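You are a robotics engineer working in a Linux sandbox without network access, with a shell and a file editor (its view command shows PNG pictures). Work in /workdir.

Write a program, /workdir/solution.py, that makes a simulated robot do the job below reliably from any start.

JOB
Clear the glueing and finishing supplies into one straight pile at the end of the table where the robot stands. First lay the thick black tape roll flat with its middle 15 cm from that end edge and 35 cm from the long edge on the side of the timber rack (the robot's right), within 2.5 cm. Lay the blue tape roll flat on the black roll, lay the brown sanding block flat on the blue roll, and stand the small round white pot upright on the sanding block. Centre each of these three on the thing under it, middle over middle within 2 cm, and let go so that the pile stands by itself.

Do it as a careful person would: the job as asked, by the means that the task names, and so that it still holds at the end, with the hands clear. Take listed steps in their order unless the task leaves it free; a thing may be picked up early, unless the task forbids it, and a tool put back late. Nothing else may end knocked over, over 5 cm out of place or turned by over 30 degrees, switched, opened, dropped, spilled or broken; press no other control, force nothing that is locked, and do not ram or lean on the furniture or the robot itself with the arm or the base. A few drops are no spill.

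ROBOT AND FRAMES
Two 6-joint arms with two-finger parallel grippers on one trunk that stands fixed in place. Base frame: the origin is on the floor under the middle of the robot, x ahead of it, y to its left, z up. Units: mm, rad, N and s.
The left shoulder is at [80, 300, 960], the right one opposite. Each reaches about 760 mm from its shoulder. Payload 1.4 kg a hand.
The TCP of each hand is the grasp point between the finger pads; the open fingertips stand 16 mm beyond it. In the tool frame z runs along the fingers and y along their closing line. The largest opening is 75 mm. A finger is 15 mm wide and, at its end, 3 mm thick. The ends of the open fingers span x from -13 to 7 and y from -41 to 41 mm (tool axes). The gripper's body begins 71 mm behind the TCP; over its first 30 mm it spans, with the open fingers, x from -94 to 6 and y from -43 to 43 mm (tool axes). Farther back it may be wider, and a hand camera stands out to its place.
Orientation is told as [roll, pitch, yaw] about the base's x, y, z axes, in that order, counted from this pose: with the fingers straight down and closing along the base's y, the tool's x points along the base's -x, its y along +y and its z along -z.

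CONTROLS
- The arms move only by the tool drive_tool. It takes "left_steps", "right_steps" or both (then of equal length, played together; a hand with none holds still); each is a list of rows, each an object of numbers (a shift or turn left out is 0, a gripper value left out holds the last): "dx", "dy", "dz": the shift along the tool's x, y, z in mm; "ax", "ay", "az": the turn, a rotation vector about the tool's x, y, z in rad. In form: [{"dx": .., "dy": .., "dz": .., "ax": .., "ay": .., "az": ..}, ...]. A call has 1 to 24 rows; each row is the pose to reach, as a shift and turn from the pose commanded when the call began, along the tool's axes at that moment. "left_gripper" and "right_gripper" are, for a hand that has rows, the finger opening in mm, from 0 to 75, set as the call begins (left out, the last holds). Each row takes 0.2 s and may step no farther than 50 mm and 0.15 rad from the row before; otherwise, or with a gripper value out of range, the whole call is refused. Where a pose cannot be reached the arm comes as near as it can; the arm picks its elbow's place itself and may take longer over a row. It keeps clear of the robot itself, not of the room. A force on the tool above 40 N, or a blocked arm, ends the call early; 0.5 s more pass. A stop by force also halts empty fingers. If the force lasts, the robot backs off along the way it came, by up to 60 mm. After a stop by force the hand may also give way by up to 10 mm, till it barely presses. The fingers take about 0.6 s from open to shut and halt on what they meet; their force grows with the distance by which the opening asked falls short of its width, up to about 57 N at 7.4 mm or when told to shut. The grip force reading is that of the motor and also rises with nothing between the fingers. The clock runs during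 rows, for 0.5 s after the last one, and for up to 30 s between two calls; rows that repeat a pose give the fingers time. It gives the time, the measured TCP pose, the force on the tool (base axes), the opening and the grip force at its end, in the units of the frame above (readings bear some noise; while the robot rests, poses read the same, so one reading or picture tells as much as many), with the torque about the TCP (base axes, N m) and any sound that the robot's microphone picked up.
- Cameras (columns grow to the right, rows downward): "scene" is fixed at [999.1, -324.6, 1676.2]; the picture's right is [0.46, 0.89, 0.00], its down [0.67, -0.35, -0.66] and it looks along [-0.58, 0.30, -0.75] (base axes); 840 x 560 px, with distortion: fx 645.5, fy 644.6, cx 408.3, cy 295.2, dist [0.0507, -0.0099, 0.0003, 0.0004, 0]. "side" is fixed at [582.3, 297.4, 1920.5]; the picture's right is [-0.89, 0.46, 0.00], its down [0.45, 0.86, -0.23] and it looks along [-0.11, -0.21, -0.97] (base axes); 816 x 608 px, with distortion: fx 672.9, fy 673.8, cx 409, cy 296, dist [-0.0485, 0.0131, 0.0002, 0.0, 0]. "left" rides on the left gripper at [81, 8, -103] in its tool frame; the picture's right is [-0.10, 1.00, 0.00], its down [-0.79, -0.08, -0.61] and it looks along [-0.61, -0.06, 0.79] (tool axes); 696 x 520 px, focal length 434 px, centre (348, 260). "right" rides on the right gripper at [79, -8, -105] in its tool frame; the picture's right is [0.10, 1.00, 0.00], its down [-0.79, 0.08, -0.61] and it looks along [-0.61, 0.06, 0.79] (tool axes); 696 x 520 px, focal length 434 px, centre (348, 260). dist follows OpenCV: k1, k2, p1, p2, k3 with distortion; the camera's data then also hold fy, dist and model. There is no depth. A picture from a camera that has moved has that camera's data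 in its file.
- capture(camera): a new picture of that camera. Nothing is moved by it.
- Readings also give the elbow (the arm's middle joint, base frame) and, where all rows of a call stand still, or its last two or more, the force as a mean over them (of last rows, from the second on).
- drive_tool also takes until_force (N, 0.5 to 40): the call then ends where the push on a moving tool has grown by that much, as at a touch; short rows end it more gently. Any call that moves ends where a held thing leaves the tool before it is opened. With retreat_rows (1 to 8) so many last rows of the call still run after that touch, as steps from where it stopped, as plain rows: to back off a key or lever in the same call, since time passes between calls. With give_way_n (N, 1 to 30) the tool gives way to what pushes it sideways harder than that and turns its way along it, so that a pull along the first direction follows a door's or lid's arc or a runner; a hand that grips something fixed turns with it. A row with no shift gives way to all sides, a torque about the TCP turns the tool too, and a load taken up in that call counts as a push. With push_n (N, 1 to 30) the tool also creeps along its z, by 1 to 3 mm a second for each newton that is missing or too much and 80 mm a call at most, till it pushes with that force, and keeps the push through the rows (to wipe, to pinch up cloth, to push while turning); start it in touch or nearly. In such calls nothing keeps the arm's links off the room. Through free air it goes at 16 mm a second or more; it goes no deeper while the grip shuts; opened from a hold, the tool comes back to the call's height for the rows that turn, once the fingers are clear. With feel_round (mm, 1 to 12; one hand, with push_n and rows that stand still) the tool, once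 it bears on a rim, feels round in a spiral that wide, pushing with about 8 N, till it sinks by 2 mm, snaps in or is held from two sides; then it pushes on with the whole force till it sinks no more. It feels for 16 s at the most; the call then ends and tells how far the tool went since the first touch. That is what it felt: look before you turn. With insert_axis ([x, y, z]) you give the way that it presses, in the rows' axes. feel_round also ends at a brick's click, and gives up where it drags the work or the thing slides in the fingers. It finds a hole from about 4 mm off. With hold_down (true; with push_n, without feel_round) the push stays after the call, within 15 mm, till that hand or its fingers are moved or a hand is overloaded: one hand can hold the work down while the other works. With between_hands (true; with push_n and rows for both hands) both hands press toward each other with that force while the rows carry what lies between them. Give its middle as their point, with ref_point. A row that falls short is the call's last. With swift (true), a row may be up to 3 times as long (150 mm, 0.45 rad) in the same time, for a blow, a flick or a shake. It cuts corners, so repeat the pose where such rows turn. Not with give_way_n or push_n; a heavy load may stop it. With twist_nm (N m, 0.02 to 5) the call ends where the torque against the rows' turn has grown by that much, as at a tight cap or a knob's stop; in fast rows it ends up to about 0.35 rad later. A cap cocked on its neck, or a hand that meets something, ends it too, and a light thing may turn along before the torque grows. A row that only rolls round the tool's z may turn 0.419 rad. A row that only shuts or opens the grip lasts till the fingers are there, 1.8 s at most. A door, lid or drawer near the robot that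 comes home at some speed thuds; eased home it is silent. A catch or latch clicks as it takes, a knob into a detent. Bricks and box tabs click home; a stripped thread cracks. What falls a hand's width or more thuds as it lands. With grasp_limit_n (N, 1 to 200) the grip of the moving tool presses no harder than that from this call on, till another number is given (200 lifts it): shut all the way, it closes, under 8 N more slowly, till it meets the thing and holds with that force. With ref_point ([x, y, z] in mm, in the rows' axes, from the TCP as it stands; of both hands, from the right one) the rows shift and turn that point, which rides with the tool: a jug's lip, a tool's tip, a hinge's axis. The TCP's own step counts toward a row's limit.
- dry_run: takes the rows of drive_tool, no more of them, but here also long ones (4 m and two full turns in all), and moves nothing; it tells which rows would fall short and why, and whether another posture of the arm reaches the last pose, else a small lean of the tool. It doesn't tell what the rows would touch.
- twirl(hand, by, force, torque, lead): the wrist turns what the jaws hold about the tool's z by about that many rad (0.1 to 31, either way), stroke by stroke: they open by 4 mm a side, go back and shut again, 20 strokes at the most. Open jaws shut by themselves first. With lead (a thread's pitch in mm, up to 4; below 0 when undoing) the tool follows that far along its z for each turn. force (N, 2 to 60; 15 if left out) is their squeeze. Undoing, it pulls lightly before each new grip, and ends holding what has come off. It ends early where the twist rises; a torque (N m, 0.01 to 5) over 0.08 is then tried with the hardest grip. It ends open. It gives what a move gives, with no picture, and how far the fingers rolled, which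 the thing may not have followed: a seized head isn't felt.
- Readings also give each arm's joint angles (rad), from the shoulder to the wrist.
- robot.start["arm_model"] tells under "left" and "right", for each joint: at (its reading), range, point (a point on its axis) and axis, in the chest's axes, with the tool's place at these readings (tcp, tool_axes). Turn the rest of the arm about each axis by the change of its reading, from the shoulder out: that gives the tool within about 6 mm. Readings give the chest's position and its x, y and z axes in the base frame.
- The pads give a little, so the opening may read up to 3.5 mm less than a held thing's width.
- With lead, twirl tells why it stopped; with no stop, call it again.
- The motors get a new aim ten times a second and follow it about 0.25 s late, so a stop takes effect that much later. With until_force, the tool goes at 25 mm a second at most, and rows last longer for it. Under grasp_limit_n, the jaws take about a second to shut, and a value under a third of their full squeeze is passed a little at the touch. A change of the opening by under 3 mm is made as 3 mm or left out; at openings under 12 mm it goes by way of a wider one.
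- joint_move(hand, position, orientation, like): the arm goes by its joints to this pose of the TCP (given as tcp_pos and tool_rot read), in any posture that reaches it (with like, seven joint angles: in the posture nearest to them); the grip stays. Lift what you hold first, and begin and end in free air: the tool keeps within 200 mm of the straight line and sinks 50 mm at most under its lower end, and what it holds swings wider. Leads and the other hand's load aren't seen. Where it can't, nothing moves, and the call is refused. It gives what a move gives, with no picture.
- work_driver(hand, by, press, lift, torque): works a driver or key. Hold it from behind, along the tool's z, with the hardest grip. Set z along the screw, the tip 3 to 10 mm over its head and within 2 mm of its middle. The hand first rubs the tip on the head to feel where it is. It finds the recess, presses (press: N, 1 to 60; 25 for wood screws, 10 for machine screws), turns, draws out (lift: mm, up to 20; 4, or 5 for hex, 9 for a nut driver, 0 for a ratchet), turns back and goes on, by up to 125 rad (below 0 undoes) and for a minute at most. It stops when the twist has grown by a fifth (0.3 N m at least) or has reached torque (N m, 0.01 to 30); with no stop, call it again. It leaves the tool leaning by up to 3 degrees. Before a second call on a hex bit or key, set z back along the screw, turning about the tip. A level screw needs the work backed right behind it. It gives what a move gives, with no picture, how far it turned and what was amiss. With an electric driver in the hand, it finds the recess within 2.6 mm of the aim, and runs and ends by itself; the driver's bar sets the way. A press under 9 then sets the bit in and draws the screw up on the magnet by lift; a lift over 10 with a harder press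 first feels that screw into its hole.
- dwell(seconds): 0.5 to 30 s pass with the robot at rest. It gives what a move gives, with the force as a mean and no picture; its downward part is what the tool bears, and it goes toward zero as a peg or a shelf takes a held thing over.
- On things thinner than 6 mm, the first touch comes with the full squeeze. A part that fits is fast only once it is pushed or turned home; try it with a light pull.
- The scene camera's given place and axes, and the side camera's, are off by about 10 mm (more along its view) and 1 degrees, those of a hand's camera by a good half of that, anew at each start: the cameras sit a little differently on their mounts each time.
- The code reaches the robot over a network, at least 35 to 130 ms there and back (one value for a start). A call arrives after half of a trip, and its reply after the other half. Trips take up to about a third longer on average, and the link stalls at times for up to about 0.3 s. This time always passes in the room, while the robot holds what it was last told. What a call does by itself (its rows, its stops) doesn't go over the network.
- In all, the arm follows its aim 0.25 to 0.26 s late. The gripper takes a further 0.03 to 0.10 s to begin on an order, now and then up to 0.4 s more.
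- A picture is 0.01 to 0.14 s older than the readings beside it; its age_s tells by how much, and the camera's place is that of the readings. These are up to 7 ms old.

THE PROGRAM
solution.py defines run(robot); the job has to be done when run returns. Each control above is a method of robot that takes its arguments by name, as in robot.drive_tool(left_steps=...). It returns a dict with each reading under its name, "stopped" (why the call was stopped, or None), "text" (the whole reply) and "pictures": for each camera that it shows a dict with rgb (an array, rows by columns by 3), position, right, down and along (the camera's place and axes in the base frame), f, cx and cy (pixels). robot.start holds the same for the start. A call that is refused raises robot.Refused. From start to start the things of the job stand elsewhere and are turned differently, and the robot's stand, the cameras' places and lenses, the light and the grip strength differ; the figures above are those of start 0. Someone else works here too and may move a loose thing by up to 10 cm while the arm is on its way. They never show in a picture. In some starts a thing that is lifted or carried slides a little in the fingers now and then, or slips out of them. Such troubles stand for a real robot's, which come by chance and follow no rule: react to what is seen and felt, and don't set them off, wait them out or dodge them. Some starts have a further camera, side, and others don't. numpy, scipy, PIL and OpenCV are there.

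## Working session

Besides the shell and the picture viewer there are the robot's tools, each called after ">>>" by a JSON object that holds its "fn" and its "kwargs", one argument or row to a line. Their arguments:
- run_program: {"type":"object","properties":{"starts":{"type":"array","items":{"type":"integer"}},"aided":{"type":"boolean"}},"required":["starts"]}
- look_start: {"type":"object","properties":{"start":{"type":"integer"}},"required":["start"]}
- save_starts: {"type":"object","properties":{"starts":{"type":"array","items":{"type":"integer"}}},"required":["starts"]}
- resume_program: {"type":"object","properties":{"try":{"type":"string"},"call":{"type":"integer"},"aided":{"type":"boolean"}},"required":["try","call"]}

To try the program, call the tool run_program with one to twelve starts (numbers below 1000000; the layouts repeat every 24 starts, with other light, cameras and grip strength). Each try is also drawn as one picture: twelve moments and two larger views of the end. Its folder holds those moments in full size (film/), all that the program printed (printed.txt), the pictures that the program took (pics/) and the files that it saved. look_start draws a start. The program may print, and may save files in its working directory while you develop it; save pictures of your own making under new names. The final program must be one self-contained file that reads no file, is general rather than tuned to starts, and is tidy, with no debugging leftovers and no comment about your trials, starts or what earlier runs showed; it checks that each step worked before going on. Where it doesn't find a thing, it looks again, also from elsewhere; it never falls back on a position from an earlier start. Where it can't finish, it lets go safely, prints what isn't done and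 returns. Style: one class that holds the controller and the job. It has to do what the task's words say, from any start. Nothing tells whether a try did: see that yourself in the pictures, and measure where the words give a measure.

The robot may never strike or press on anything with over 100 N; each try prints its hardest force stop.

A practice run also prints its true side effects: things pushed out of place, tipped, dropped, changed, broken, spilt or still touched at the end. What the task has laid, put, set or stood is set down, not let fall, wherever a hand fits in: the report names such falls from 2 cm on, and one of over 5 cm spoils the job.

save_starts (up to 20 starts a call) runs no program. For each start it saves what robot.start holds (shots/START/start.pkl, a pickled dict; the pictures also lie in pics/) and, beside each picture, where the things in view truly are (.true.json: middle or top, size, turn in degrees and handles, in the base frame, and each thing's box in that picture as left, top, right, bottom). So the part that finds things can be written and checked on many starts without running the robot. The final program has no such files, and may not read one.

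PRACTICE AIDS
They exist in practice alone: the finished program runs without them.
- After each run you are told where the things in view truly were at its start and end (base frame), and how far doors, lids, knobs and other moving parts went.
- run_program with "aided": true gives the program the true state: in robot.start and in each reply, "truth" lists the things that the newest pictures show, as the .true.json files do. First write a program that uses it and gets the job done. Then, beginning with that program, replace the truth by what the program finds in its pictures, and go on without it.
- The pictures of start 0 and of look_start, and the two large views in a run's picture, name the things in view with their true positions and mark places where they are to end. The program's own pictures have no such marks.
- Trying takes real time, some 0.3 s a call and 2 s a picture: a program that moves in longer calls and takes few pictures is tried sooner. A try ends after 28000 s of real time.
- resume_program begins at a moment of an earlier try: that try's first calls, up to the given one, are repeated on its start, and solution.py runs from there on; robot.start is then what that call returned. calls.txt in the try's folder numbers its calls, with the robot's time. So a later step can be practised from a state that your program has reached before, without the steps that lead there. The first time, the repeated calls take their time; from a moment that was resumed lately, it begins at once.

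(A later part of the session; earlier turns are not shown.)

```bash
        return pose_of(hand.arm.base * [1, 1, 0] + 270 * level(inward / 2) + (TABLE_TOP + 190) * UP,
                       tool_axes(inward, 24 * DEG))

    # ------------------------------------------------------------ seeing

    def calibrate(self, hand, picture):
        """Finds where the hand's camera truly sits, from the fingers in its picture."""
        tool, camera = self.pose(hand), camera_pose(picture)
        nominal = pose_of((camera.position - tool.position) @ tool.axes, tool.axes.T @ camera.axes)
        view = view_of(picture, nominal)
        if calibrate_on_fingers(view, self.gap(hand)):
            hand.mount = pose_of(view.position, view.axes)
        return nominal

    def capture(self, camera):
        picture = self.robot.capture(camera=camera)["pictures"][camera]
        own = self.hands.get(camera)
        view = view_of(picture, carried_by(self.pose(own), own.mount) if own else self.fixed[camera])
        view.camera, view.hand = camera, own
        for hand in self.hands.values():
            tool, gap = self.pose(hand), self.gap(hand)
            _, centres, radii = posture(hand.arm, tool.position[None], tool.axes[None])
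            parts = [tool.position + part @ tool.axes.T for part in finger_parts(gap) + [palm_part(gap)]]
            mask_out(view, parts, centres[0], radii * (hand is not own))
        if self.wood.get(camera) is None:
            self.wood[camera] = table_tone(view)
        if self.wood[camera] is None:
            raise RuntimeError(f"the {camera} camera does not show the table")
        view.like = likeness(view, self.wood[camera])
        return view

    def loads(self):
        return {hand.load.name: hand for hand in self.hands.values() if hand.load}

    def obstacles(self, *besides):
        return [thing for name, thing in self.things.items() if name not in besides] + [self.drill] * bool(self.drill)

    def sightings(self, views, name):
        """Matches of a thing: where it was last seen, or else wherever it is now. Updates the thing to the latter."""
        others, known = self.obstacles(name), self.things.get(name)
        if known:
            swing = 10 * DEG if name in self.loads() else 3 * DEG
            found = [track(view, known, 14, swing, others) or view.hand and name not in self.loads()
                     and locate(view, name, grid(known.position, 30, 6, (-10, 0, 10)), swing, others) for view in views]
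            if any(found) or name in self.loads():
                return [result for result in found if result], False
        places = [grid((630, 0, TABLE_TOP), (230, 520), 8)]
        places += [grid(top_of(other), 48, 8) for other in others if other.name != DRILL and self.table]
        found = [locate(view, name, np.vstack(places), 3 * DEG if view.hand else DEG, others) for view in views]
        found = [result for result in found if result]
        groups = [[b for b in found if length(a.thing.position - b.thing.position) < 60] for a in found]
        found = max(groups, key=lambda group: sum(result.merit for result in group), default=[])
        if found:
            best = max(found, key=lambda result: result.merit + (not result.view.hand))
            self.things[name] = body(name, best.thing.position, heading_of(best.thing.axes))
        return found, True

    def settle(self, thing):
        """Puts a thing that was seen to lie about flat onto the table or the thing under it."""
        heights = [TABLE_TOP] + [top_of(other)[2] for other in self.obstacles(thing.name, *self.loads())
                                 if other.name != DRILL and gap_between(thing, other) < 0]
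        height = min(heights, key=lambda z: abs(z - thing.position[2]))
        if not self.table or abs(height - thing.position[2]) < 11 and thing.axes[2, 2] > np.cos(7 * DEG):
            thing.position = np.array([*middle(thing)[:2], height if self.table else TABLE_TOP])
            thing.axes = turn(heading_of(thing.axes) * UP)

    def observe(self, cameras, names):
        """Takes pictures, and fits the named things and the hands to all of them. Tells if all were seen."""
        views = [self.capture(camera) for camera in cameras]
        for name, hand in self.loads().items():
            self.things[name] = carried_by(self.pose(hand), hand.load)
        matches, fresh = [], []
        for name in sorted(names, key=lambda name: -ORDER.index(name)):
            found, moved = self.sightings(views, name)
            if not found:
                self.things.pop(name, None)
            for result in found:
                result.thing.position, result.thing.axes = result.thing.position.copy(), result.thing.axes.copy()
                matches.append(pinned(result, self.things[name]))
            fresh += [name] * moved
        names = [name for name in ORDER if name in names and name in self.things]
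        unknowns = [loose(view, 5, 2.5 * DEG, self.pose(view.hand).position) if view.hand else
                    loose(view, 7, 0.5 * DEG) for view in views if view.hand or not self.table]
        free = [name for name in names if name in self.loads() or name in fresh and self.table]
        if matches and free:
            self.bundle(views, matches, unknowns, names, free)
        for name in free:
            if name not in self.loads():
                self.settle(self.things[name])
        for name in names:
            if not self.table:
                self.settle(self.things[name])
        if matches:
            self.bundle(views, matches, unknowns, names, self.loads())
        self.adopt(views)
        return views

    def bundle(self, views, matches, unknowns, names, free, extra=()):
        things = [self.things[name] for name in names] + list(extra)
        unknowns = unknowns + [
            loose(thing, (15, 15, 15 * (thing.name in free)),
                  np.array([thing.name in free] * 2 + [thing.name in (BLOCK, TABLE)]) * 8 * DEG,
                  thing.position if thing.name == TABLE else middle(thing)) for thing in things]
        for tolerance in (60, 15, 4):
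            adjust(matches, unknowns, tolerance, 2)
        for span in (8, 5, 3):
            matches[:] = [match(view, thing, span, self.obstacles()) for view in views for thing in things]
            matches[:] = [pairs for pairs in matches if len(pairs.points) >= 10]
            adjust(matches, unknowns, 0.7 * span, 2)

    def adopt(self, views):
        """Keeps the fitted camera poses: the fixed ones as they are, a hand's as a correction to its readings."""
        for view in views:
            hand = view.hand
            if not hand:
                self.fixed[view.camera] = pose_of(view.position, view.axes)
                continue
            before, axes = self.pose(hand), view.axes @ hand.mount.axes.T
            hand.lean = axes @ before.axes.T @ hand.lean
            hand.shift = hand.shift + view.position - axes @ hand.mount.position - before.position
            if hand.load and hand.load.name in self.things:
                hand.load = seen_from(self.pose(hand), self.things[hand.load.name])

    def sees(self, hand, *names):
        self.observe([hand.name, *self.fixed], names)
        return all(name in self.things for name in names)

    def check_load(self, hand, *also):
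        """Looks at what the hand holds; tells if it is still there and the other named things were seen."""
        name = hand.load.name
        low, high = SHAPES[name].held
        if low <= self.gap(hand) <= high and (self.sees(hand, name, *also) or name in self.things):
            return all(other in self.things for other in also)
        hand.load = None
        self.things.pop(name, None)
        return False

    def survey(self):
        """Draws both hands back and finds everything, looking again from elsewhere for what is missing."""
        for outlook in (0, 22 * DEG, -15 * DEG):
            for hand in self.hands.values():
                self.travel(hand, self.rest_pose(hand, outlook))
            views = self.observe([*self.fixed, *HANDS], ORDER)
            if not self.table and self.things:
                self.find_room(views)
            if self.table and len(self.things) == len(ORDER):
                return
        missing = [name for name in ORDER if name not in self.things] + [TABLE + "'s corner"] * (not self.table)
        raise RuntimeError("not found: " + ", ".join(missing))

    def find_room(self, views):
        """Finds the table's corner and the drill."""
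        table = locate_table(views, self.obstacles())
        if table:
            unknowns = [loose(view, 5, 2.5 * DEG, self.pose(view.hand).position) if view.hand else
                        loose(view, 7, 0.5 * DEG) for view in views]
            self.bundle(views, [], unknowns, list(self.things), (), [table])
            self.adopt(views)
            self.table, self.drill = table, locate_drill(views)

    # ------------------------------------------------------------ deciding

    def place_of(self, name):
        """Where a thing belongs, as things stand."""
        if name == BLACK:
            return body(name, self.table.position + self.table.axes @ (FROM_END_EDGE, FROM_LONG_EDGE, 0))
        return body(name, top_of(self.things[ORDER[ORDER.index(name) - 1]]))

    def is_in_place(self, name, tolerance=IN_PLACE):
        thing = self.things[name]
        off = thing.position - self.place_of(name).position
        return length(off[:2]) < tolerance and abs(off[2]) < 5 and thing.axes[2, 2] > np.cos(5 * DEG)

    def pick_costs(self, hand, thing, holds, obstacles):
        headings = wrap(heading_of(thing.axes) + np.array([0, np.pi])) if thing.name == BLOCK else HEADINGS
        shape, poses = SHAPES[thing.name], tool_poses(holds, thing, headings)
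        return headings, poses, effort(hand, poses, thing.name, shape.opening, shape.depth + HOVER, obstacles)

    def plan(self, thing, target, obstacles, hands=HANDS, stay=0.0):
        """The cheapest way to move a thing to a target: hand, hold and heading. `stay` favours the present pose."""
        holds, shape, moves = holds_for(thing.name), SHAPES[thing.name], []
        obstacles = [other for other in obstacles if other.name != thing.name]
        around = [[other for other in obstacles if other.name == DRILL or not rests_on(item, other)]
                  for item in (thing, target)]
        for hand in map(self.hands.get, hands):
            headings, poses, cost = self.pick_costs(hand, thing, holds, around[0])
            ends = effort(hand, tool_poses(holds, target, HEADINGS), thing.name, shape.opening, shape.depth + HOVER,
                          around[1])
            cost += (holds.cost + ends.min(1))[:, None]
            change = stay * length(poses.position - self.pose(hand).position + 40 * UP) / 60 \
                + stay * angle_between(poses.axes, self.pose(hand).axes) / (20 * DEG)
            hold, heading = np.unravel_index((cost + change).argmin(), cost.shape)
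            moves.append(Record(name=thing.name, target=target, hand=hand, cost=cost[hold, heading],
                                heading=headings[heading], hold=pose_of(holds.position[[hold]], holds.axes[[hold]])))
        return min(moves, key=lambda move: move.cost)

    def free_spots(self, name):
        """Places on the table where a thing is clear of the edges, of the others and of the pile's place."""
        radius = SHAPES[name].radius
        spots = grid((150, 350, 0), (90, 400), 45)
        spots = self.table.position + spots[spots[:, :2].min(1) >= 58] @ self.table.axes.T
        room = np.min([distance_to(other, spots + 12 * UP) for other in self.obstacles(name) + [self.place_of(BLACK)]], 0)
        return [body(name, spot) for spot in spots[room > radius + 25]]

    def shift_aside(self, name, then, bound=np.inf):
        """The best move of a thing to a free spot, counting the move of `then` to its place that is to follow."""
        best, thing = Record(cost=bound, hand=None), self.things[name]
        for spot in self.free_spots(name):
            move = self.plan(thing, spot, self.obstacles())
            move.cost += 1 + length(spot.position - thing.position) / 400
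            if then and move.cost < best.cost:
                spot.axes = turn(np.arctan2(*(spot.position - move.hand.arm.base)[1::-1]) * UP)
                move.cost += self.plan(spot if then == name else self.things[then], self.place_of(then),
                                       self.obstacles(name) + [spot]).cost
            if move.cost < best.cost:
                best = move
        return best

    def next_move(self, name):
        """The move that brings a thing to its place, or one that prepares for it."""
        thing, target = self.things[name], self.place_of(name)
        later = [self.things[other] for other in ORDER[ORDER.index(name) + 1:]]
        in_the_way = [other for other in later if rests_on(other, thing)
                      or gap_between(other, target) < 8 and top_of(other)[2] > target.position[2] + 2]
        if in_the_way:
            in_the_way += [other for other in later if any(rests_on(other, below) for below in in_the_way)]
            return self.shift_aside(max(in_the_way, key=lambda other: other.position[2]).name, None)
        best = self.plan(thing, target, self.obstacles())
        for other in [thing] + later:
            if best.cost > EASY and (other is thing or
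                                     self.plan(thing, target, self.obstacles(other.name)).cost + 1.5 < best.cost):
                move = self.shift_aside(other.name, name, best.cost)
                best = move if move.hand else best
        return best

    # ------------------------------------------------------------ handling

    def grip_pose(self, move):
        thing = self.things[move.name]
        heading = move.heading
        if move.name == BLOCK:
            heading += wrap(heading_of(thing.axes) - heading, np.pi)
        poses = tool_poses(move.hold, thing, np.array([heading]))
        return pose_of(poses.position[0, 0], poses.axes[0, 0])

    def pick(self, move):
        """Takes hold of a thing and lifts it a little; tells if it is in the hand."""
        hand, name, shape = move.hand, move.name, SHAPES[move.name]
        for _ in range(5):
            self.travel(hand, raised(self.grip_pose(move), shape.depth + HOVER), shape.opening)
            if not self.sees(hand, name):
                return False
            move = self.plan(self.things[name], move.target, self.obstacles(), [hand.name], stay=0.5)
            if move.cost > TOO_HARD:
                return False
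            if length(raised(self.grip_pose(move), shape.depth + HOVER).position - self.pose(hand).position) < 20:
                break
        for height, tolerance in ((shape.depth + 7, 3.0), (0, 5.0)):
            for _ in range(3):
                aim = raised(self.grip_pose(move), height)
                free = self.follow(hand, aim, 40, gap=shape.opening, **{"until_force": 18} if not height else {})
                if not self.sees(hand, name):
                    return False
                off = (raised(self.grip_pose(move), height).position - self.pose(hand).position)
                if length(raised(self.grip_pose(move), height).position - aim.position) > 15:
                    return False
                if abs(off @ aim.axes[:, 1]) < tolerance and length(off) < 2 * tolerance:
                    break
            else:
                return False
        self.set_fingers(hand, 0)
        if not shape.held[0] <= self.gap(hand) <= shape.held[1]:
            return False
        hand.load = seen_from(self.pose(hand), self.things[name])
        self.follow(hand, raised(self.pose(hand), HOVER), 35)
        return self.check_load(hand)

    def put_pose(self, hand, target):
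        """The cheapest tool pose that holds the load level on a target, and its cost."""
        load, shape, now = hand.load, SHAPES[hand.load.name], self.pose(hand)
        upright = turn(-heading_of(load.axes.T) * UP) @ load.axes.T
        tilts = np.array([0, -2, 2, 4]) * DEG
        axes = turn(-tilts[:, None] * [0, 1, 0]) @ upright
        lifts = shape.radius * abs(np.sin(tilts))[:, None] * UP
        poses = tool_poses(pose_of(lifts - axes @ load.position, axes), target, HEADINGS)
        around = [other for other in self.obstacles(load.name) if other.name == DRILL or not rests_on(target, other)]
        cost = effort(hand, poses, load.name, shape.opening, shape.depth + HOVER, around)
        cost += 0.5 * (tilts[:, None] / (3 * DEG)) ** 2
        near = length(poses.position - now.position).min() < 60
        best = np.unravel_index((cost + near * angle_between(poses.axes, now.axes) / (15 * DEG)).argmin(), cost.shape)
        return pose_of(poses.position[best], poses.axes[best]), cost[best]

    def put(self, hand, target, on_pile):
        """Sets the load down on a target, following the pile if that is where it goes; tells if it stands there."""
        name = hand.load.name
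        below = ORDER[:ORDER.index(name)] if on_pile else ()
        height = HOVER
        for _ in range(20):
            if below:
                if not all(self.is_in_place(other, 1.6 * IN_PLACE) for other in below):
                    return False
                target = self.place_of(name)
            aim, cost = self.put_pose(hand, target)
            off = self.things[name].position - target.position
            if cost > TOO_HARD:
                return False
            if height == 0 and off[2] < 4 and length(off[:2]) < 6:
                return True
            if length(raised(aim, height).position - self.pose(hand).position) > 30:
                height = HOVER
                self.travel(hand, raised(aim, height))
                if not hand.load:
                    return False
                continue
            if height == HOVER and length(raised(aim, height).position - self.pose(hand).position) < 30 and self.looked:
                height = 7
            elif height == 7 and length(off[:2] + 7 * SLANT * level(heading_of(aim.axes))[:2]) < 4:
                height = 0
            if height:
                self.follow(hand, raised(aim, height), 35)
            else:
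                self.follow(hand, pose_of(aim.position - 3 * UP, aim.axes), 20, until_force=12)
            self.looked = True
            if not self.check_load(hand, *below):
                return False
        return False

    def let_go(self, hand, name):
        """Opens the fingers and draws them out of the thing."""
        shape = SHAPES[name]
        self.set_fingers(hand, shape.opening)
        hand.load = None
        if name in self.things:
            self.settle(self.things[name])
        low = self.pose(hand).position[2] - 18 - (top_of(self.things[name])[2] if name in self.things else 1e3)
        self.follow(hand, raised(self.pose(hand), np.clip(HOVER - low, 0, shape.depth + HOVER + 6)), 45)

    def carry_out(self, move):
        hand, name = move.hand, move.name
        self.looked = False
        if self.pick(move):
            on_pile = length(move.target.position - self.place_of(name).position) < 1
            if not self.put(hand, move.target, on_pile) and hand.load:
                spots = self.free_spots(name)
                here = self.things[name].position
                self.put(hand, min(spots, key=lambda spot: self.put_pose(hand, spot)[1]
                                   + length(spot.position - here) / 150), False)
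        self.let_go(hand, name)

    # ------------------------------------------------------------ the whole

    def prepare(self):
        """Lifts the hands over the table and finds where their cameras sit."""
        for hand in self.hands.values():
            nominal = self.calibrate(hand, self.robot.start["pictures"][hand.name])
            now, rest = self.pose(hand), self.rest_pose(hand)
            above = pose_of([min(now.position[0], rest.position[0]), now.position[1], TABLE_TOP + 110], now.axes)
            self.follow(hand, pose_of([above.position, rest.position], [above.axes, rest.axes]), 130, gap=75)
            if not hand.mount:
                self.calibrate(hand, self.robot.capture(camera=hand.name)["pictures"][hand.name])
            hand.mount = hand.mount or nominal

    def work(self):
        self.prepare()
        for _ in range(MOST_MOVES):
            self.survey()
            name = next((name for name in ORDER if not self.is_in_place(name)), None)
            if not name:
                print("The pile stands.")
                return
            move = self.next_move(name)
            if move.cost > TOO_HARD:
                raise RuntimeError(f"no safe way to move the {name}")
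            self.carry_out(move)
        raise RuntimeError("too many attempts")


def run(robot):
    PileJob(robot).work()
E
python3 - <<'E'
p='/workdir/dev/p1_geom.py'; s=open(p).read()
s=s.replace('''def length(vectors):''','''def angle_between(axes, other):
    return np.arccos(np.clip(((axes * other).sum((-2, -1)) - 1) / 2, -1, 1))


def length(vectors):''')
s=s.replace("return Record(name=thing.name, position=frame.position + frame.axes @ thing.position,\n                  axes=frame.axes @ thing.axes)",
"return Record(**{**vars(thing), \"position\": frame.position + frame.axes @ thing.position,\n                     \"axes\": frame.axes @ thing.axes})")
open(p,'w').write(s)
p='/workdir/dev/p2_vision.py'; s=open(p).read()
s=s.replace('''def view_of(picture, pose):''','''def camera_pose(picture):
    return pose_of(picture["position"], Rotation.from_matrix(
        np.transpose([picture["right"], picture["down"], picture["along"]])).as_matrix())


def view_of(picture, pose):''')
s=s.replace('''def loose(item,''','''def pinned(pairs, thing):
    """A match of a thing's copy, made over to the thing itself."""
    spin = heading_of(thing.axes.T @ pairs.thing.axes)
    spin = np.pi * np.round(spin / np.pi) if thing.name == BLOCK else spin
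    return Record(**{**vars(pairs), "thing": thing, "points": pairs.points @ turn(spin * UP).T})


def loose(item,''')
open(p,'w').write(s)
p='/workdir/dev/p4_job.py'; s=open(p).read()
s=s.replace("                result.thing.position, result.thing.axes = result.thing.position.copy(), result.thing.axes.copy()\n","")
open(p,'w').write(s)
E
cat > dev/suffix.py <<'E'


# ================================================================ development only
import pickle as _pickle, time as _time, traceback as _traceback, copy as _copy
_NAMES = {BLACK: 'duct tape', BLUE: 'masking tape', BLOCK: 'sanding block', POT: 'glue pot'}
_SHORT = {BLACK: 'black', BLUE: 'blue', BLOCK: 'block', POT: 'pot'}
np.set_printoptions(precision=1, suppress=True, linewidth=200)


class _Spy:
    def __init__(s, robot):
        s.r = robot; s.Refused = robot.Refused; s.start = dict(robot.start); s.truth = {}; s.n = 0; s.shots = []; s.log = []
        if NO_SIDE:
            s.start['pictures'] = {k: v for k, v in s.start['pictures'].items() if k != 'side'}
        s.take(robot.start)
    def take(s, rep):
        for t in rep.get('truth') or []: s.truth[t['name']] = t
        return rep
    def capture(s, camera):
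        s.n += 1; rep = s.take(s.r.capture(camera=camera))
        s.shots.append((s.n, camera, {k: v for k, v in rep['pictures'][camera].items() if k != 'rgb'})); return rep
    def drive_tool(s, **a):
        s.n += 1; rep = s.take(s.r.drive_tool(**a)); h = 'left' if 'left_steps' in a else 'right'
        rows = a[h + '_steps']; s.log.append((s.n, a, {k: v for k, v in rep.items() if k not in ('text', 'truth', 'pictures')}))
        extra = [l for l in rep['text'].split('\n') if not l.startswith(('left', 'right', 'chest', 'clock', 'truth'))]
        print('  #%d %s n=%d d=%.0f %s -> %s F%s gap %.1f %.0fN t=%.0f %s %s' % (s.n, h, len(rows), np.linalg.norm([rows[-1][k] for k in ('dx', 'dy', 'dz')]),
              {k: v for k, v in a.items() if not k.endswith('steps')}, np.array(rep[h + '_tcp_pos']), np.array(rep[h + '_ft_force']), rep[h + '_finger_gap'], rep[h + '_finger_force'], rep['clock'], rep['stopped'] or '', ' | '.join(extra)[:200]))
        return rep


class _Job(PileJob):
    dumps = []
    def observe(s, cameras, names):
        state = _copy.deepcopy({k: v for k, v in vars(s).items() if k != 'robot'})
        state['readings'] = {k: v for k, v in state['readings'].items() if k not in ('pictures', 'truth', 'text')}
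        s.robot.shots = []; t = _time.process_time()
        views = super().observe(cameras, names)
        s.dumps.append(dict(state=state, cameras=list(cameras), names=list(names), shots=s.robot.shots, truth=_copy.deepcopy(s.robot.truth)))
        line = ' obs%d #%d' % (len(s.dumps) - 1, s.robot.n)
        for v in views:
            if v.hand: line += ' %s lean%s shift%s' % (v.camera[0], turn_vector(v.hand.lean) / DEG, v.hand.shift)
        print(line, 'cpu %.1f' % (_time.process_time() - t))
        for n in names:
            if n not in s.things: print('     %s LOST' % _SHORT[n], s.robot.truth.get(_NAMES[n], '')); continue
            th = s.things[n]; line = '     %s %s tilt %.1f' % (_SHORT[n], middle(th), np.arccos(min(1, th.axes[2, 2])) / DEG)
            tr = s.robot.truth.get(_NAMES[n])
            if tr: line += ' ERR%s truetilt %s' % (middle(th) - tr['centre'], tr.get('tilt'))
            if n in s.loads():
                l = s.loads()[n].load; line += ' inhand%s' % middle(l)
            print(line, ' '.join('%s %.2f/%.2f' % (v.camera[:2], m.support, m.seen) for v in views for m in [match(v, th, 3, s.obstacles())]))
        return views
    def find_room(s, views):
        super().find_room(views); tr = s.robot.truth
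        print(' table', s.table and (s.table.position, round(heading_of(s.table.axes) / DEG, 1)), 'near table end' in tr and np.array(tr['near table end']['top']) - [140, 450, 0],
              'drill', s.drill and (s.drill.position, round(heading_of(s.drill.axes) / DEG)), tr.get('number 5 battery pack', {}).get('centre'), {n: middle(t) for n, t in s.things.items()})
    def next_move(s, name):
        t = _time.process_time(); m = super().next_move(name)
        if m.hand: print('MOVE for', _SHORT[name], ':', _SHORT[m.name], m.hand.name, '->', m.target.position, 'cost %.1f' % m.cost, 'hold', m.hold.position, 'pitch %.0f heading %.0f' % (np.arcsin(m.hold.axes[0, 0, 2]) / DEG, m.heading / DEG), 'cpu %.1f' % (_time.process_time() - t))
        return m
    def pick(s, move):
        r = super().pick(move); print('PICK', r); return r
    def put(s, *a, **k):
        r = super().put(*a, **k); print('PUT', r); return r


def run(robot):
    spy = _Spy(robot); job = _Job(spy)
    try:
        job.work()
    except Exception:
        print(_traceback.format_exc())
    finally:
        _pickle.dump(dict(dumps=job.dumps, log=spy.log), open('dump.pkl', 'wb'))
E
cat > dev/build.sh <<'E'
#!/bin/bash
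# build.sh final | dev | noside
cd /workdir; cat dev/p[0-4]_*.py > solution.py
if [ "$1" != final ]; then echo "NO_SIDE = $([ "$1" = noside ] && echo True || echo False)" >> solution.py; cat dev/suffix.py >> solution.py; fi
python3 -c "import solution" && wc -l solution.py
E
chmod +x dev/build.sh; sed -i 's/p\[0-2\]_/p[0-4]_/' dev/lib.py; dev/build.sh dev
cat > dev/t5.py <<'E'
from lib import *
np.set_printoptions(precision=0,suppress=True)
def job_for(s):
    d,T=load(s); j=PileJob(Record(start=d)); j.table=T[TABLE]; j.drill=T[DRILL]; j.things={n:T[n] for n in ORDER}; return j
def show(m): return '%s %s c%.1f p%.0f h%.0f %s'%(m.name.split()[0],m.hand.name[0],m.cost,np.arcsin(m.hold.axes[0,0,2])/DEG,m.heading/DEG,m.target.position[:2])
if __name__=='__main__':
  for s in range(24):
    if s==7: continue
    j=job_for(s); line='%2d'%s; t=time.time()
    for k in range(9):
        n=next((n for n in ORDER if not j.is_in_place(n)),None)
        if not n: break
        m=j.next_move(n); line+=' | '+show(m); j.things[m.name]=m.target
    print(line,'%.0fs'%(time.time()-t),flush=True)
E
cd dev; timeout 550 python3 t5.py
```

```text
1195 solution.py
 0 | black r c0.2 p42 h32 [550. -10.] | blue l c0.6 p46 h8 [550. -10.] | sanding l c0.3 p44 h0 [550. -10.] | white r c0.3 p46 h8 [550. -10.] 1s
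 1 | black r c0.3 p49 h32 [550. -10.] | blue l c0.2 p44 h-16 [550. -10.] | sanding l c3.1 p52 h0 [550. -10.] | white r c0.3 p46 h16 [550. -10.] 7s
 2 | black r c0.5 p52 h32 [550. -10.] | blue l c0.2 p42 h0 [550. -10.] | sanding l c0.4 p46 h0 [550. -10.] | white r c0.3 p46 h16 [550. -10.] 1s
 3 | black r c0.2 p39 h16 [550. -10.] | blue l c0.2 p42 h-16 [550. -10.] | sanding l c0.3 p44 h0 [550. -10.] | white r c0.3 p46 h8 [550. -10.] 1s
 4 | black r c0.3 p46 h40 [550. -10.] | blue l c0.3 p39 h8 [550. -10.] | sanding l c0.7 p44 h0 [550. -10.] | white r c0.3 p49 h8 [550. -10.] 1s
 5 | black r c0.5 p52 h0 [550. -10.] | blue l c0.5 p42 h-32 [550. -10.] | sanding l c0.3 p44 h0 [550. -10.] | white r c0.3 p46 h24 [550. -10.] 1s
 6 | black r c0.2 p42 h8 [550.  40.] | blue l c0.2 p42 h-16 [550.  40.] | sanding l c1.9 p49 h0 [550.  40.] | white l c0.3 p46 h-48 [550.  40.] 1s
 8 | black r c0.3 p46 h24 [550. -60.] | sanding l c1.7 p36 h0 [460.  75.] | blue l c0.3 p46 h-32 [550. -60.] | sanding l c0.5 p49 h-29 [550. -60.] | white r c0.2 p44 h8 [550. -60.] 7s
 9 | black r c0.5 p52 h24 [600. -10.] | blue l c0.6 p49 h-16 [600. -10.] | sanding l c0.9 p49 h0 [600. -10.] | white r c0.6 p54 h8 [600. -10.] 0s
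10 | black r c0.2 p39 h-8 [550. -60.] | sanding l c1.7 p36 h0 [460.  75.] | blue l c0.3 p46 h-16 [550. -60.] | sanding l c0.4 p49 h-29 [550. -60.] | white r c0.2 p44 h8 [550. -60.] 8s
11 | black r c0.2 p42 h24 [550. -10.] | blue l c0.6 p42 h-32 [550. -10.] | sanding l c0.3 p44 h0 [550. -10.] | white r c0.3 p49 h0 [550. -10.] 0s
12 | black r c0.2 p42 h0 [550. -60.] | blue l c1.0 p44 h-32 [550. -60.] | sanding r c0.5 p42 h0 [550. -60.] | white r c0.2 p44 h0 [550. -60.] 1s
13 | black r c0.3 p46 h0 [600. -10.] | blue l c0.7 p49 h0 [600. -10.] | sanding l c0.8 p49 h0 [600. -10.] | white r c0.6 p54 h8 [600. -10.] 0s
14 | black r c0.2 p39 h-8 [550. -60.] | blue l c0.3 p46 h-16 [550. -60.] | sanding r c0.5 p44 h0 [550. -60.] | white r c0.2 p44 h8 [550. -60.] 1s
15 | black r c0.3 p39 h-8 [ 550. -110.] | blue l c1.6 p49 h8 [ 550. -110.] | sanding r c0.7 p46 h0 [ 550. -110.] | white r c0.2 p42 h-8 [ 550. -110.] 1s
16 | black r c0.3 p44 h16 [550. -60.] | sanding l c2.2 p46 h0 [460.  75.] | blue l c0.3 p46 h-24 [550. -60.] | sanding l c0.4 p49 h-29 [550. -60.] | white r c0.2 p44 h0 [550. -60.] 7s
17 | black r c0.2 p39 h-8 [ 550. -110.] | sanding l c2.2 p36 h0 [460.  25.] | blue l c0.8 p49 h-16 [ 550. -110.] | sanding l c1.0 p49 h-35 [ 550. -110.] | white r c0.2 p42 h0 [ 550. -110.] 11s
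18 | black r c0.1 p36 h16 [550. -10.] | blue l c1.6 p39 h-40 [550. -10.] | sanding l c0.3 p44 h0 [550. -10.] | white r c0.3 p46 h8 [550. -10.] 0s
19 | black r c0.2 p39 h24 [550. -10.] | blue l c0.5 p44 h0 [550. -10.] | sanding l c1.1 p49 h0 [550. -10.] | white r c0.3 p49 h0 [550. -10.] 0s
20 | black r c0.2 p39 h24 [550. -60.] | blue l c0.5 p46 h0 [550. -60.] | sanding l c0.6 p49 h0 [550. -60.] | white r c0.2 p44 h8 [550. -60.] 1s
21 | black r c0.1 p36 h24 [ 550. -110.] | sanding l c3.3 p46 h0 [460.  25.] | blue l c0.8 p49 h-32 [ 550. -110.] | sanding l c1.0 p49 h-35 [ 550. -110.] | white r c0.2 p42 h-8 [ 550. -110.] 7s
22 | black r c0.2 p46 h24 [550. -60.] | sanding l c1.6 p36 h0 [460.  75.] | blue l c0.3 p46 h-16 [550. -60.] | sanding l c0.4 p49 h-29 [550. -60.] | white r c0.2 p44 h8 [550. -60.] 8s
23 | black l c0.2 p39 h-40 [600.  90.] | blue l c0.7 p49 h-32 [600.  90.] | sanding l c0.2 p44 h0 [600.  90.] | white r c1.7 p36 h8 [ 510. -135.] | white l c0.3 p49 h-48 [600.  90.] 10s
```

>>> {"fn": "run_program", "kwargs": {
  "starts": [0],
  "aided": true
}}

```text
start 0: the program ran to its end; ended at 169 s after 186 calls; force stops 0; side effects: none; picture: runs/004_start0/film.png
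truly, at the start (base frame, mm): duct tape middle [623.0, -88.0, 924.0], turned -122.0 degrees; near table end top [540.0, 90.0, 900.0], turned -90.0 degrees; masking tape middle [649.0, 159.0, 912.0], turned -76.0 degrees; sanding block middle [499.0, 176.0, 915.0], turned 0.0 degrees; glue pot middle [447.0, -295.0, 923.0], turned -55.0 degrees; number 5 battery pack middle [539.0, 346.0, 925.0], turned 80.0 degrees; cordless screwdriver middle [536.0, 329.0, 1039.0], turned 80.0 degrees; cordless screwdriver trigger middle [541.0, 355.0, 1046.0], slid to -0.0 (shut 0.0, open 8.0); cordless screwdriver direction switch middle [533.0, 339.0, 1065.0], slid to 5.0 (shut -5.0, open 5.0); cordless screwdriver clutch ring middle [549.0, 400.0, 1098.0], turned to 270.0 degrees (shut 0.0, open 270.0); cordless screwdriver gear switch middle [538.0, 338.0, 1130.0], slid to 0.0 (shut 0.0, open 11.0); cordless screwdriver chuck middle [555.0, 437.0, 1098.0], turned to 0.0 degrees (shut 0.0, open 360.0)
truly, at the end (base frame, mm): duct tape middle [550.0, -4.0, 924.0], turned -107.0 degrees; near table end top [540.0, 90.0, 900.0], turned -90.0 degrees; masking tape middle [552.0, -5.0, 960.0], turned -114.0 degrees; sanding block middle [554.0, -8.0, 988.0], turned -25.0 degrees; glue pot middle [557.0, -4.0, 1026.0], turned -26.0 degrees; cordless screwdriver direction switch middle [533.0, 339.0, 1065.0], slid to 5.0 (shut -5.0, open 5.0); cordless screwdriver middle [536.0, 329.0, 1039.0], turned 80.0 degrees; cordless screwdriver gear switch middle [538.0, 338.0, 1130.0], slid to 0.0 (shut 0.0, open 11.0); cordless screwdriver trigger middle [541.0, 355.0, 1046.0], slid to -0.0 (shut 0.0, open 8.0); cordless screwdriver clutch ring middle [549.0, 400.0, 1098.0],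 turned to 270.0 degrees (shut 0.0, open 270.0); cordless screwdriver chuck middle [555.0, 437.0, 1098.0], turned to 0.0 degrees (shut 0.0, open 360.0); number 5 battery pack middle [539.0, 346.0, 925.0], turned 80.0 degrees
truly, parts that move: cordless screwdriver trigger slides from 0 (shut) to 8 (open) mm: -0 at the start, -0 to -0 on the way, -0 at the end; cordless screwdriver direction switch slides from -5 (shut) to 5 (open) mm: 5 at the start, 5 to 5 on the way, 5 at the end; cordless screwdriver clutch ring turns from 0 (shut) to 270 (open) degrees: 270 at the start, 270 to 270 on the way, 270 at the end; cordless screwdriver gear switch slides from 0 (shut) to 11 (open) mm: 0 at the start, 0 to 0 on the way, 0 at the end; cordless screwdriver chuck turns from 0 (shut) to 360 (open) degrees: 0 at the start, 0 to 0 on the way, 0 at the end
1 sc 0.73/0.55 si 0.90/0.72
  #172 right n=4 d=14 {} -> [ 561.6  -42.4 1054.8] F[-0.3 -1.  -0.2] gap 4.6 57N t=158  
 obs38 #175 r lean[-3.1  2.6  3.3] shift[ 5.5 -0.2 -3.9] cpu 0.9
     pot [ 550.5   -9.8 1032.3] tilt 1.4 ERR[1.5 0.2 0.3] truetilt 2 inhand[15.3 35.9 12.9] ri 0.52/0.84 sc 0.97/0.49 si 1.00/0.65
     black [552.5  -3.8 924. ] tilt 0.0 ERR[ 2.5  0.2 -0. ] truetilt 0 ri 0.00/0.00 sc 0.98/0.40 si 0.88/0.34
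     blue [555.2  -4.7 960.5] tilt 0.0 ERR[3.2 0.3 0.5] truetilt 0 ri 1.00/0.02 sc 1.00/0.58 si 0.79/0.41
     block [556.5  -7.7 988. ] tilt 0.0 ERR[ 2.5  0.3 -0. ] truetilt 0 ri 0.84/0.31 sc 0.74/0.49 si 0.88/0.71
  #176 right n=5 d=12 {'until_force': 12} -> [ 569.7  -38.6 1048.5] F[-4.7 -1.2 -3.5] gap 4.6 57N t=160 stopped in row 5 (right hand): the force on the tool changed by as much as was asked; the commanded pose now lies on the row's line, as far along as the tool got stopped in row 5 (right hand): the force on the tool changed by as much as was asked; the commanded pose now lies on the row's line, as far along as the tool got
 obs39 #179 r lean[-4.   2.8  2.8] shift[ 2.8  1.6 -3.1] cpu 0.8
     pot [ 559.    -4.2 1027.1] tilt 0.5 ERR[ 2.  -0.2  0.1] truetilt 2 inhand[14.2 34.6 14.1] ri 0.55/0.84 sc 0.97/0.50 si 0.94/0.65
     black [552.6  -3.7 924. ] tilt 0.0 ERR[ 2.6  0.3 -0. ] truetilt 0 ri 0.00/0.00 sc 1.00/0.41 si 0.88/0.34
     blue [555.1  -4.7 960.5] tilt 0.0 ERR[3.1 0.3 0.5] truetilt 0 ri 1.00/0.02 sc 1.00/0.53 si 0.78/0.43
     block [556.6  -7.8 988. ] tilt 0.0 ERR[ 2.6  0.2 -0. ] truetilt 0 ri 0.62/0.30 sc 0.81/0.45 si 0.91/0.57
PUT True
  #180 right n=6 d=0 {'right_gripper': 38.0} -> [ 569.5  -39.  1048.6] F[-0.7  0.1  0.2] gap 37.6 0N t=163  
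  #181 right n=7 d=46 {} -> [ 550.6  -47.5 1078.6] F[ 1.6 -0.3 -0.7] gap 37.6 0N t=165  
  #182 right n=15 d=319 {} -> [ 324.9 -272.5 1099.4] F[2.4 0.3 3.2] gap 37.6 0N t=169  
 obs40 #186 r lean[-3.5  2.2  2.6] shift[ 6.6  7.7 -5.8] l lean[0.2 1.6 2.4] shift[-1.5  4.1 -2.3] cpu 0.8
     black [552.6  -3.7 924. ] tilt 0.0 ERR[ 2.6  0.3 -0. ] truetilt 0 sc 0.98/0.41 si 0.88/0.35 ri 0.32/0.43 le 1.00/0.29
     blue [555.   -4.8 960.5] tilt 0.0 ERR[3.  0.2 0.5] truetilt 0 sc 0.98/0.55 si 0.78/0.43 ri 0.34/0.46 le 0.90/0.26
     block [556.7  -7.9 988. ] tilt 0.0 ERR[ 2.7  0.1 -0. ] truetilt 0 sc 0.83/0.45 si 0.94/0.62 ri 0.48/0.55 le 1.00/0.31
     pot [ 559.5   -4.  1025.5] tilt 0.0 ERR[ 2.5 -0.  -0.5] truetilt 0 sc 1.00/1.00 si 0.97/1.00 ri 0.00/0.58 le 0.00/0.00
The pile stands.
```

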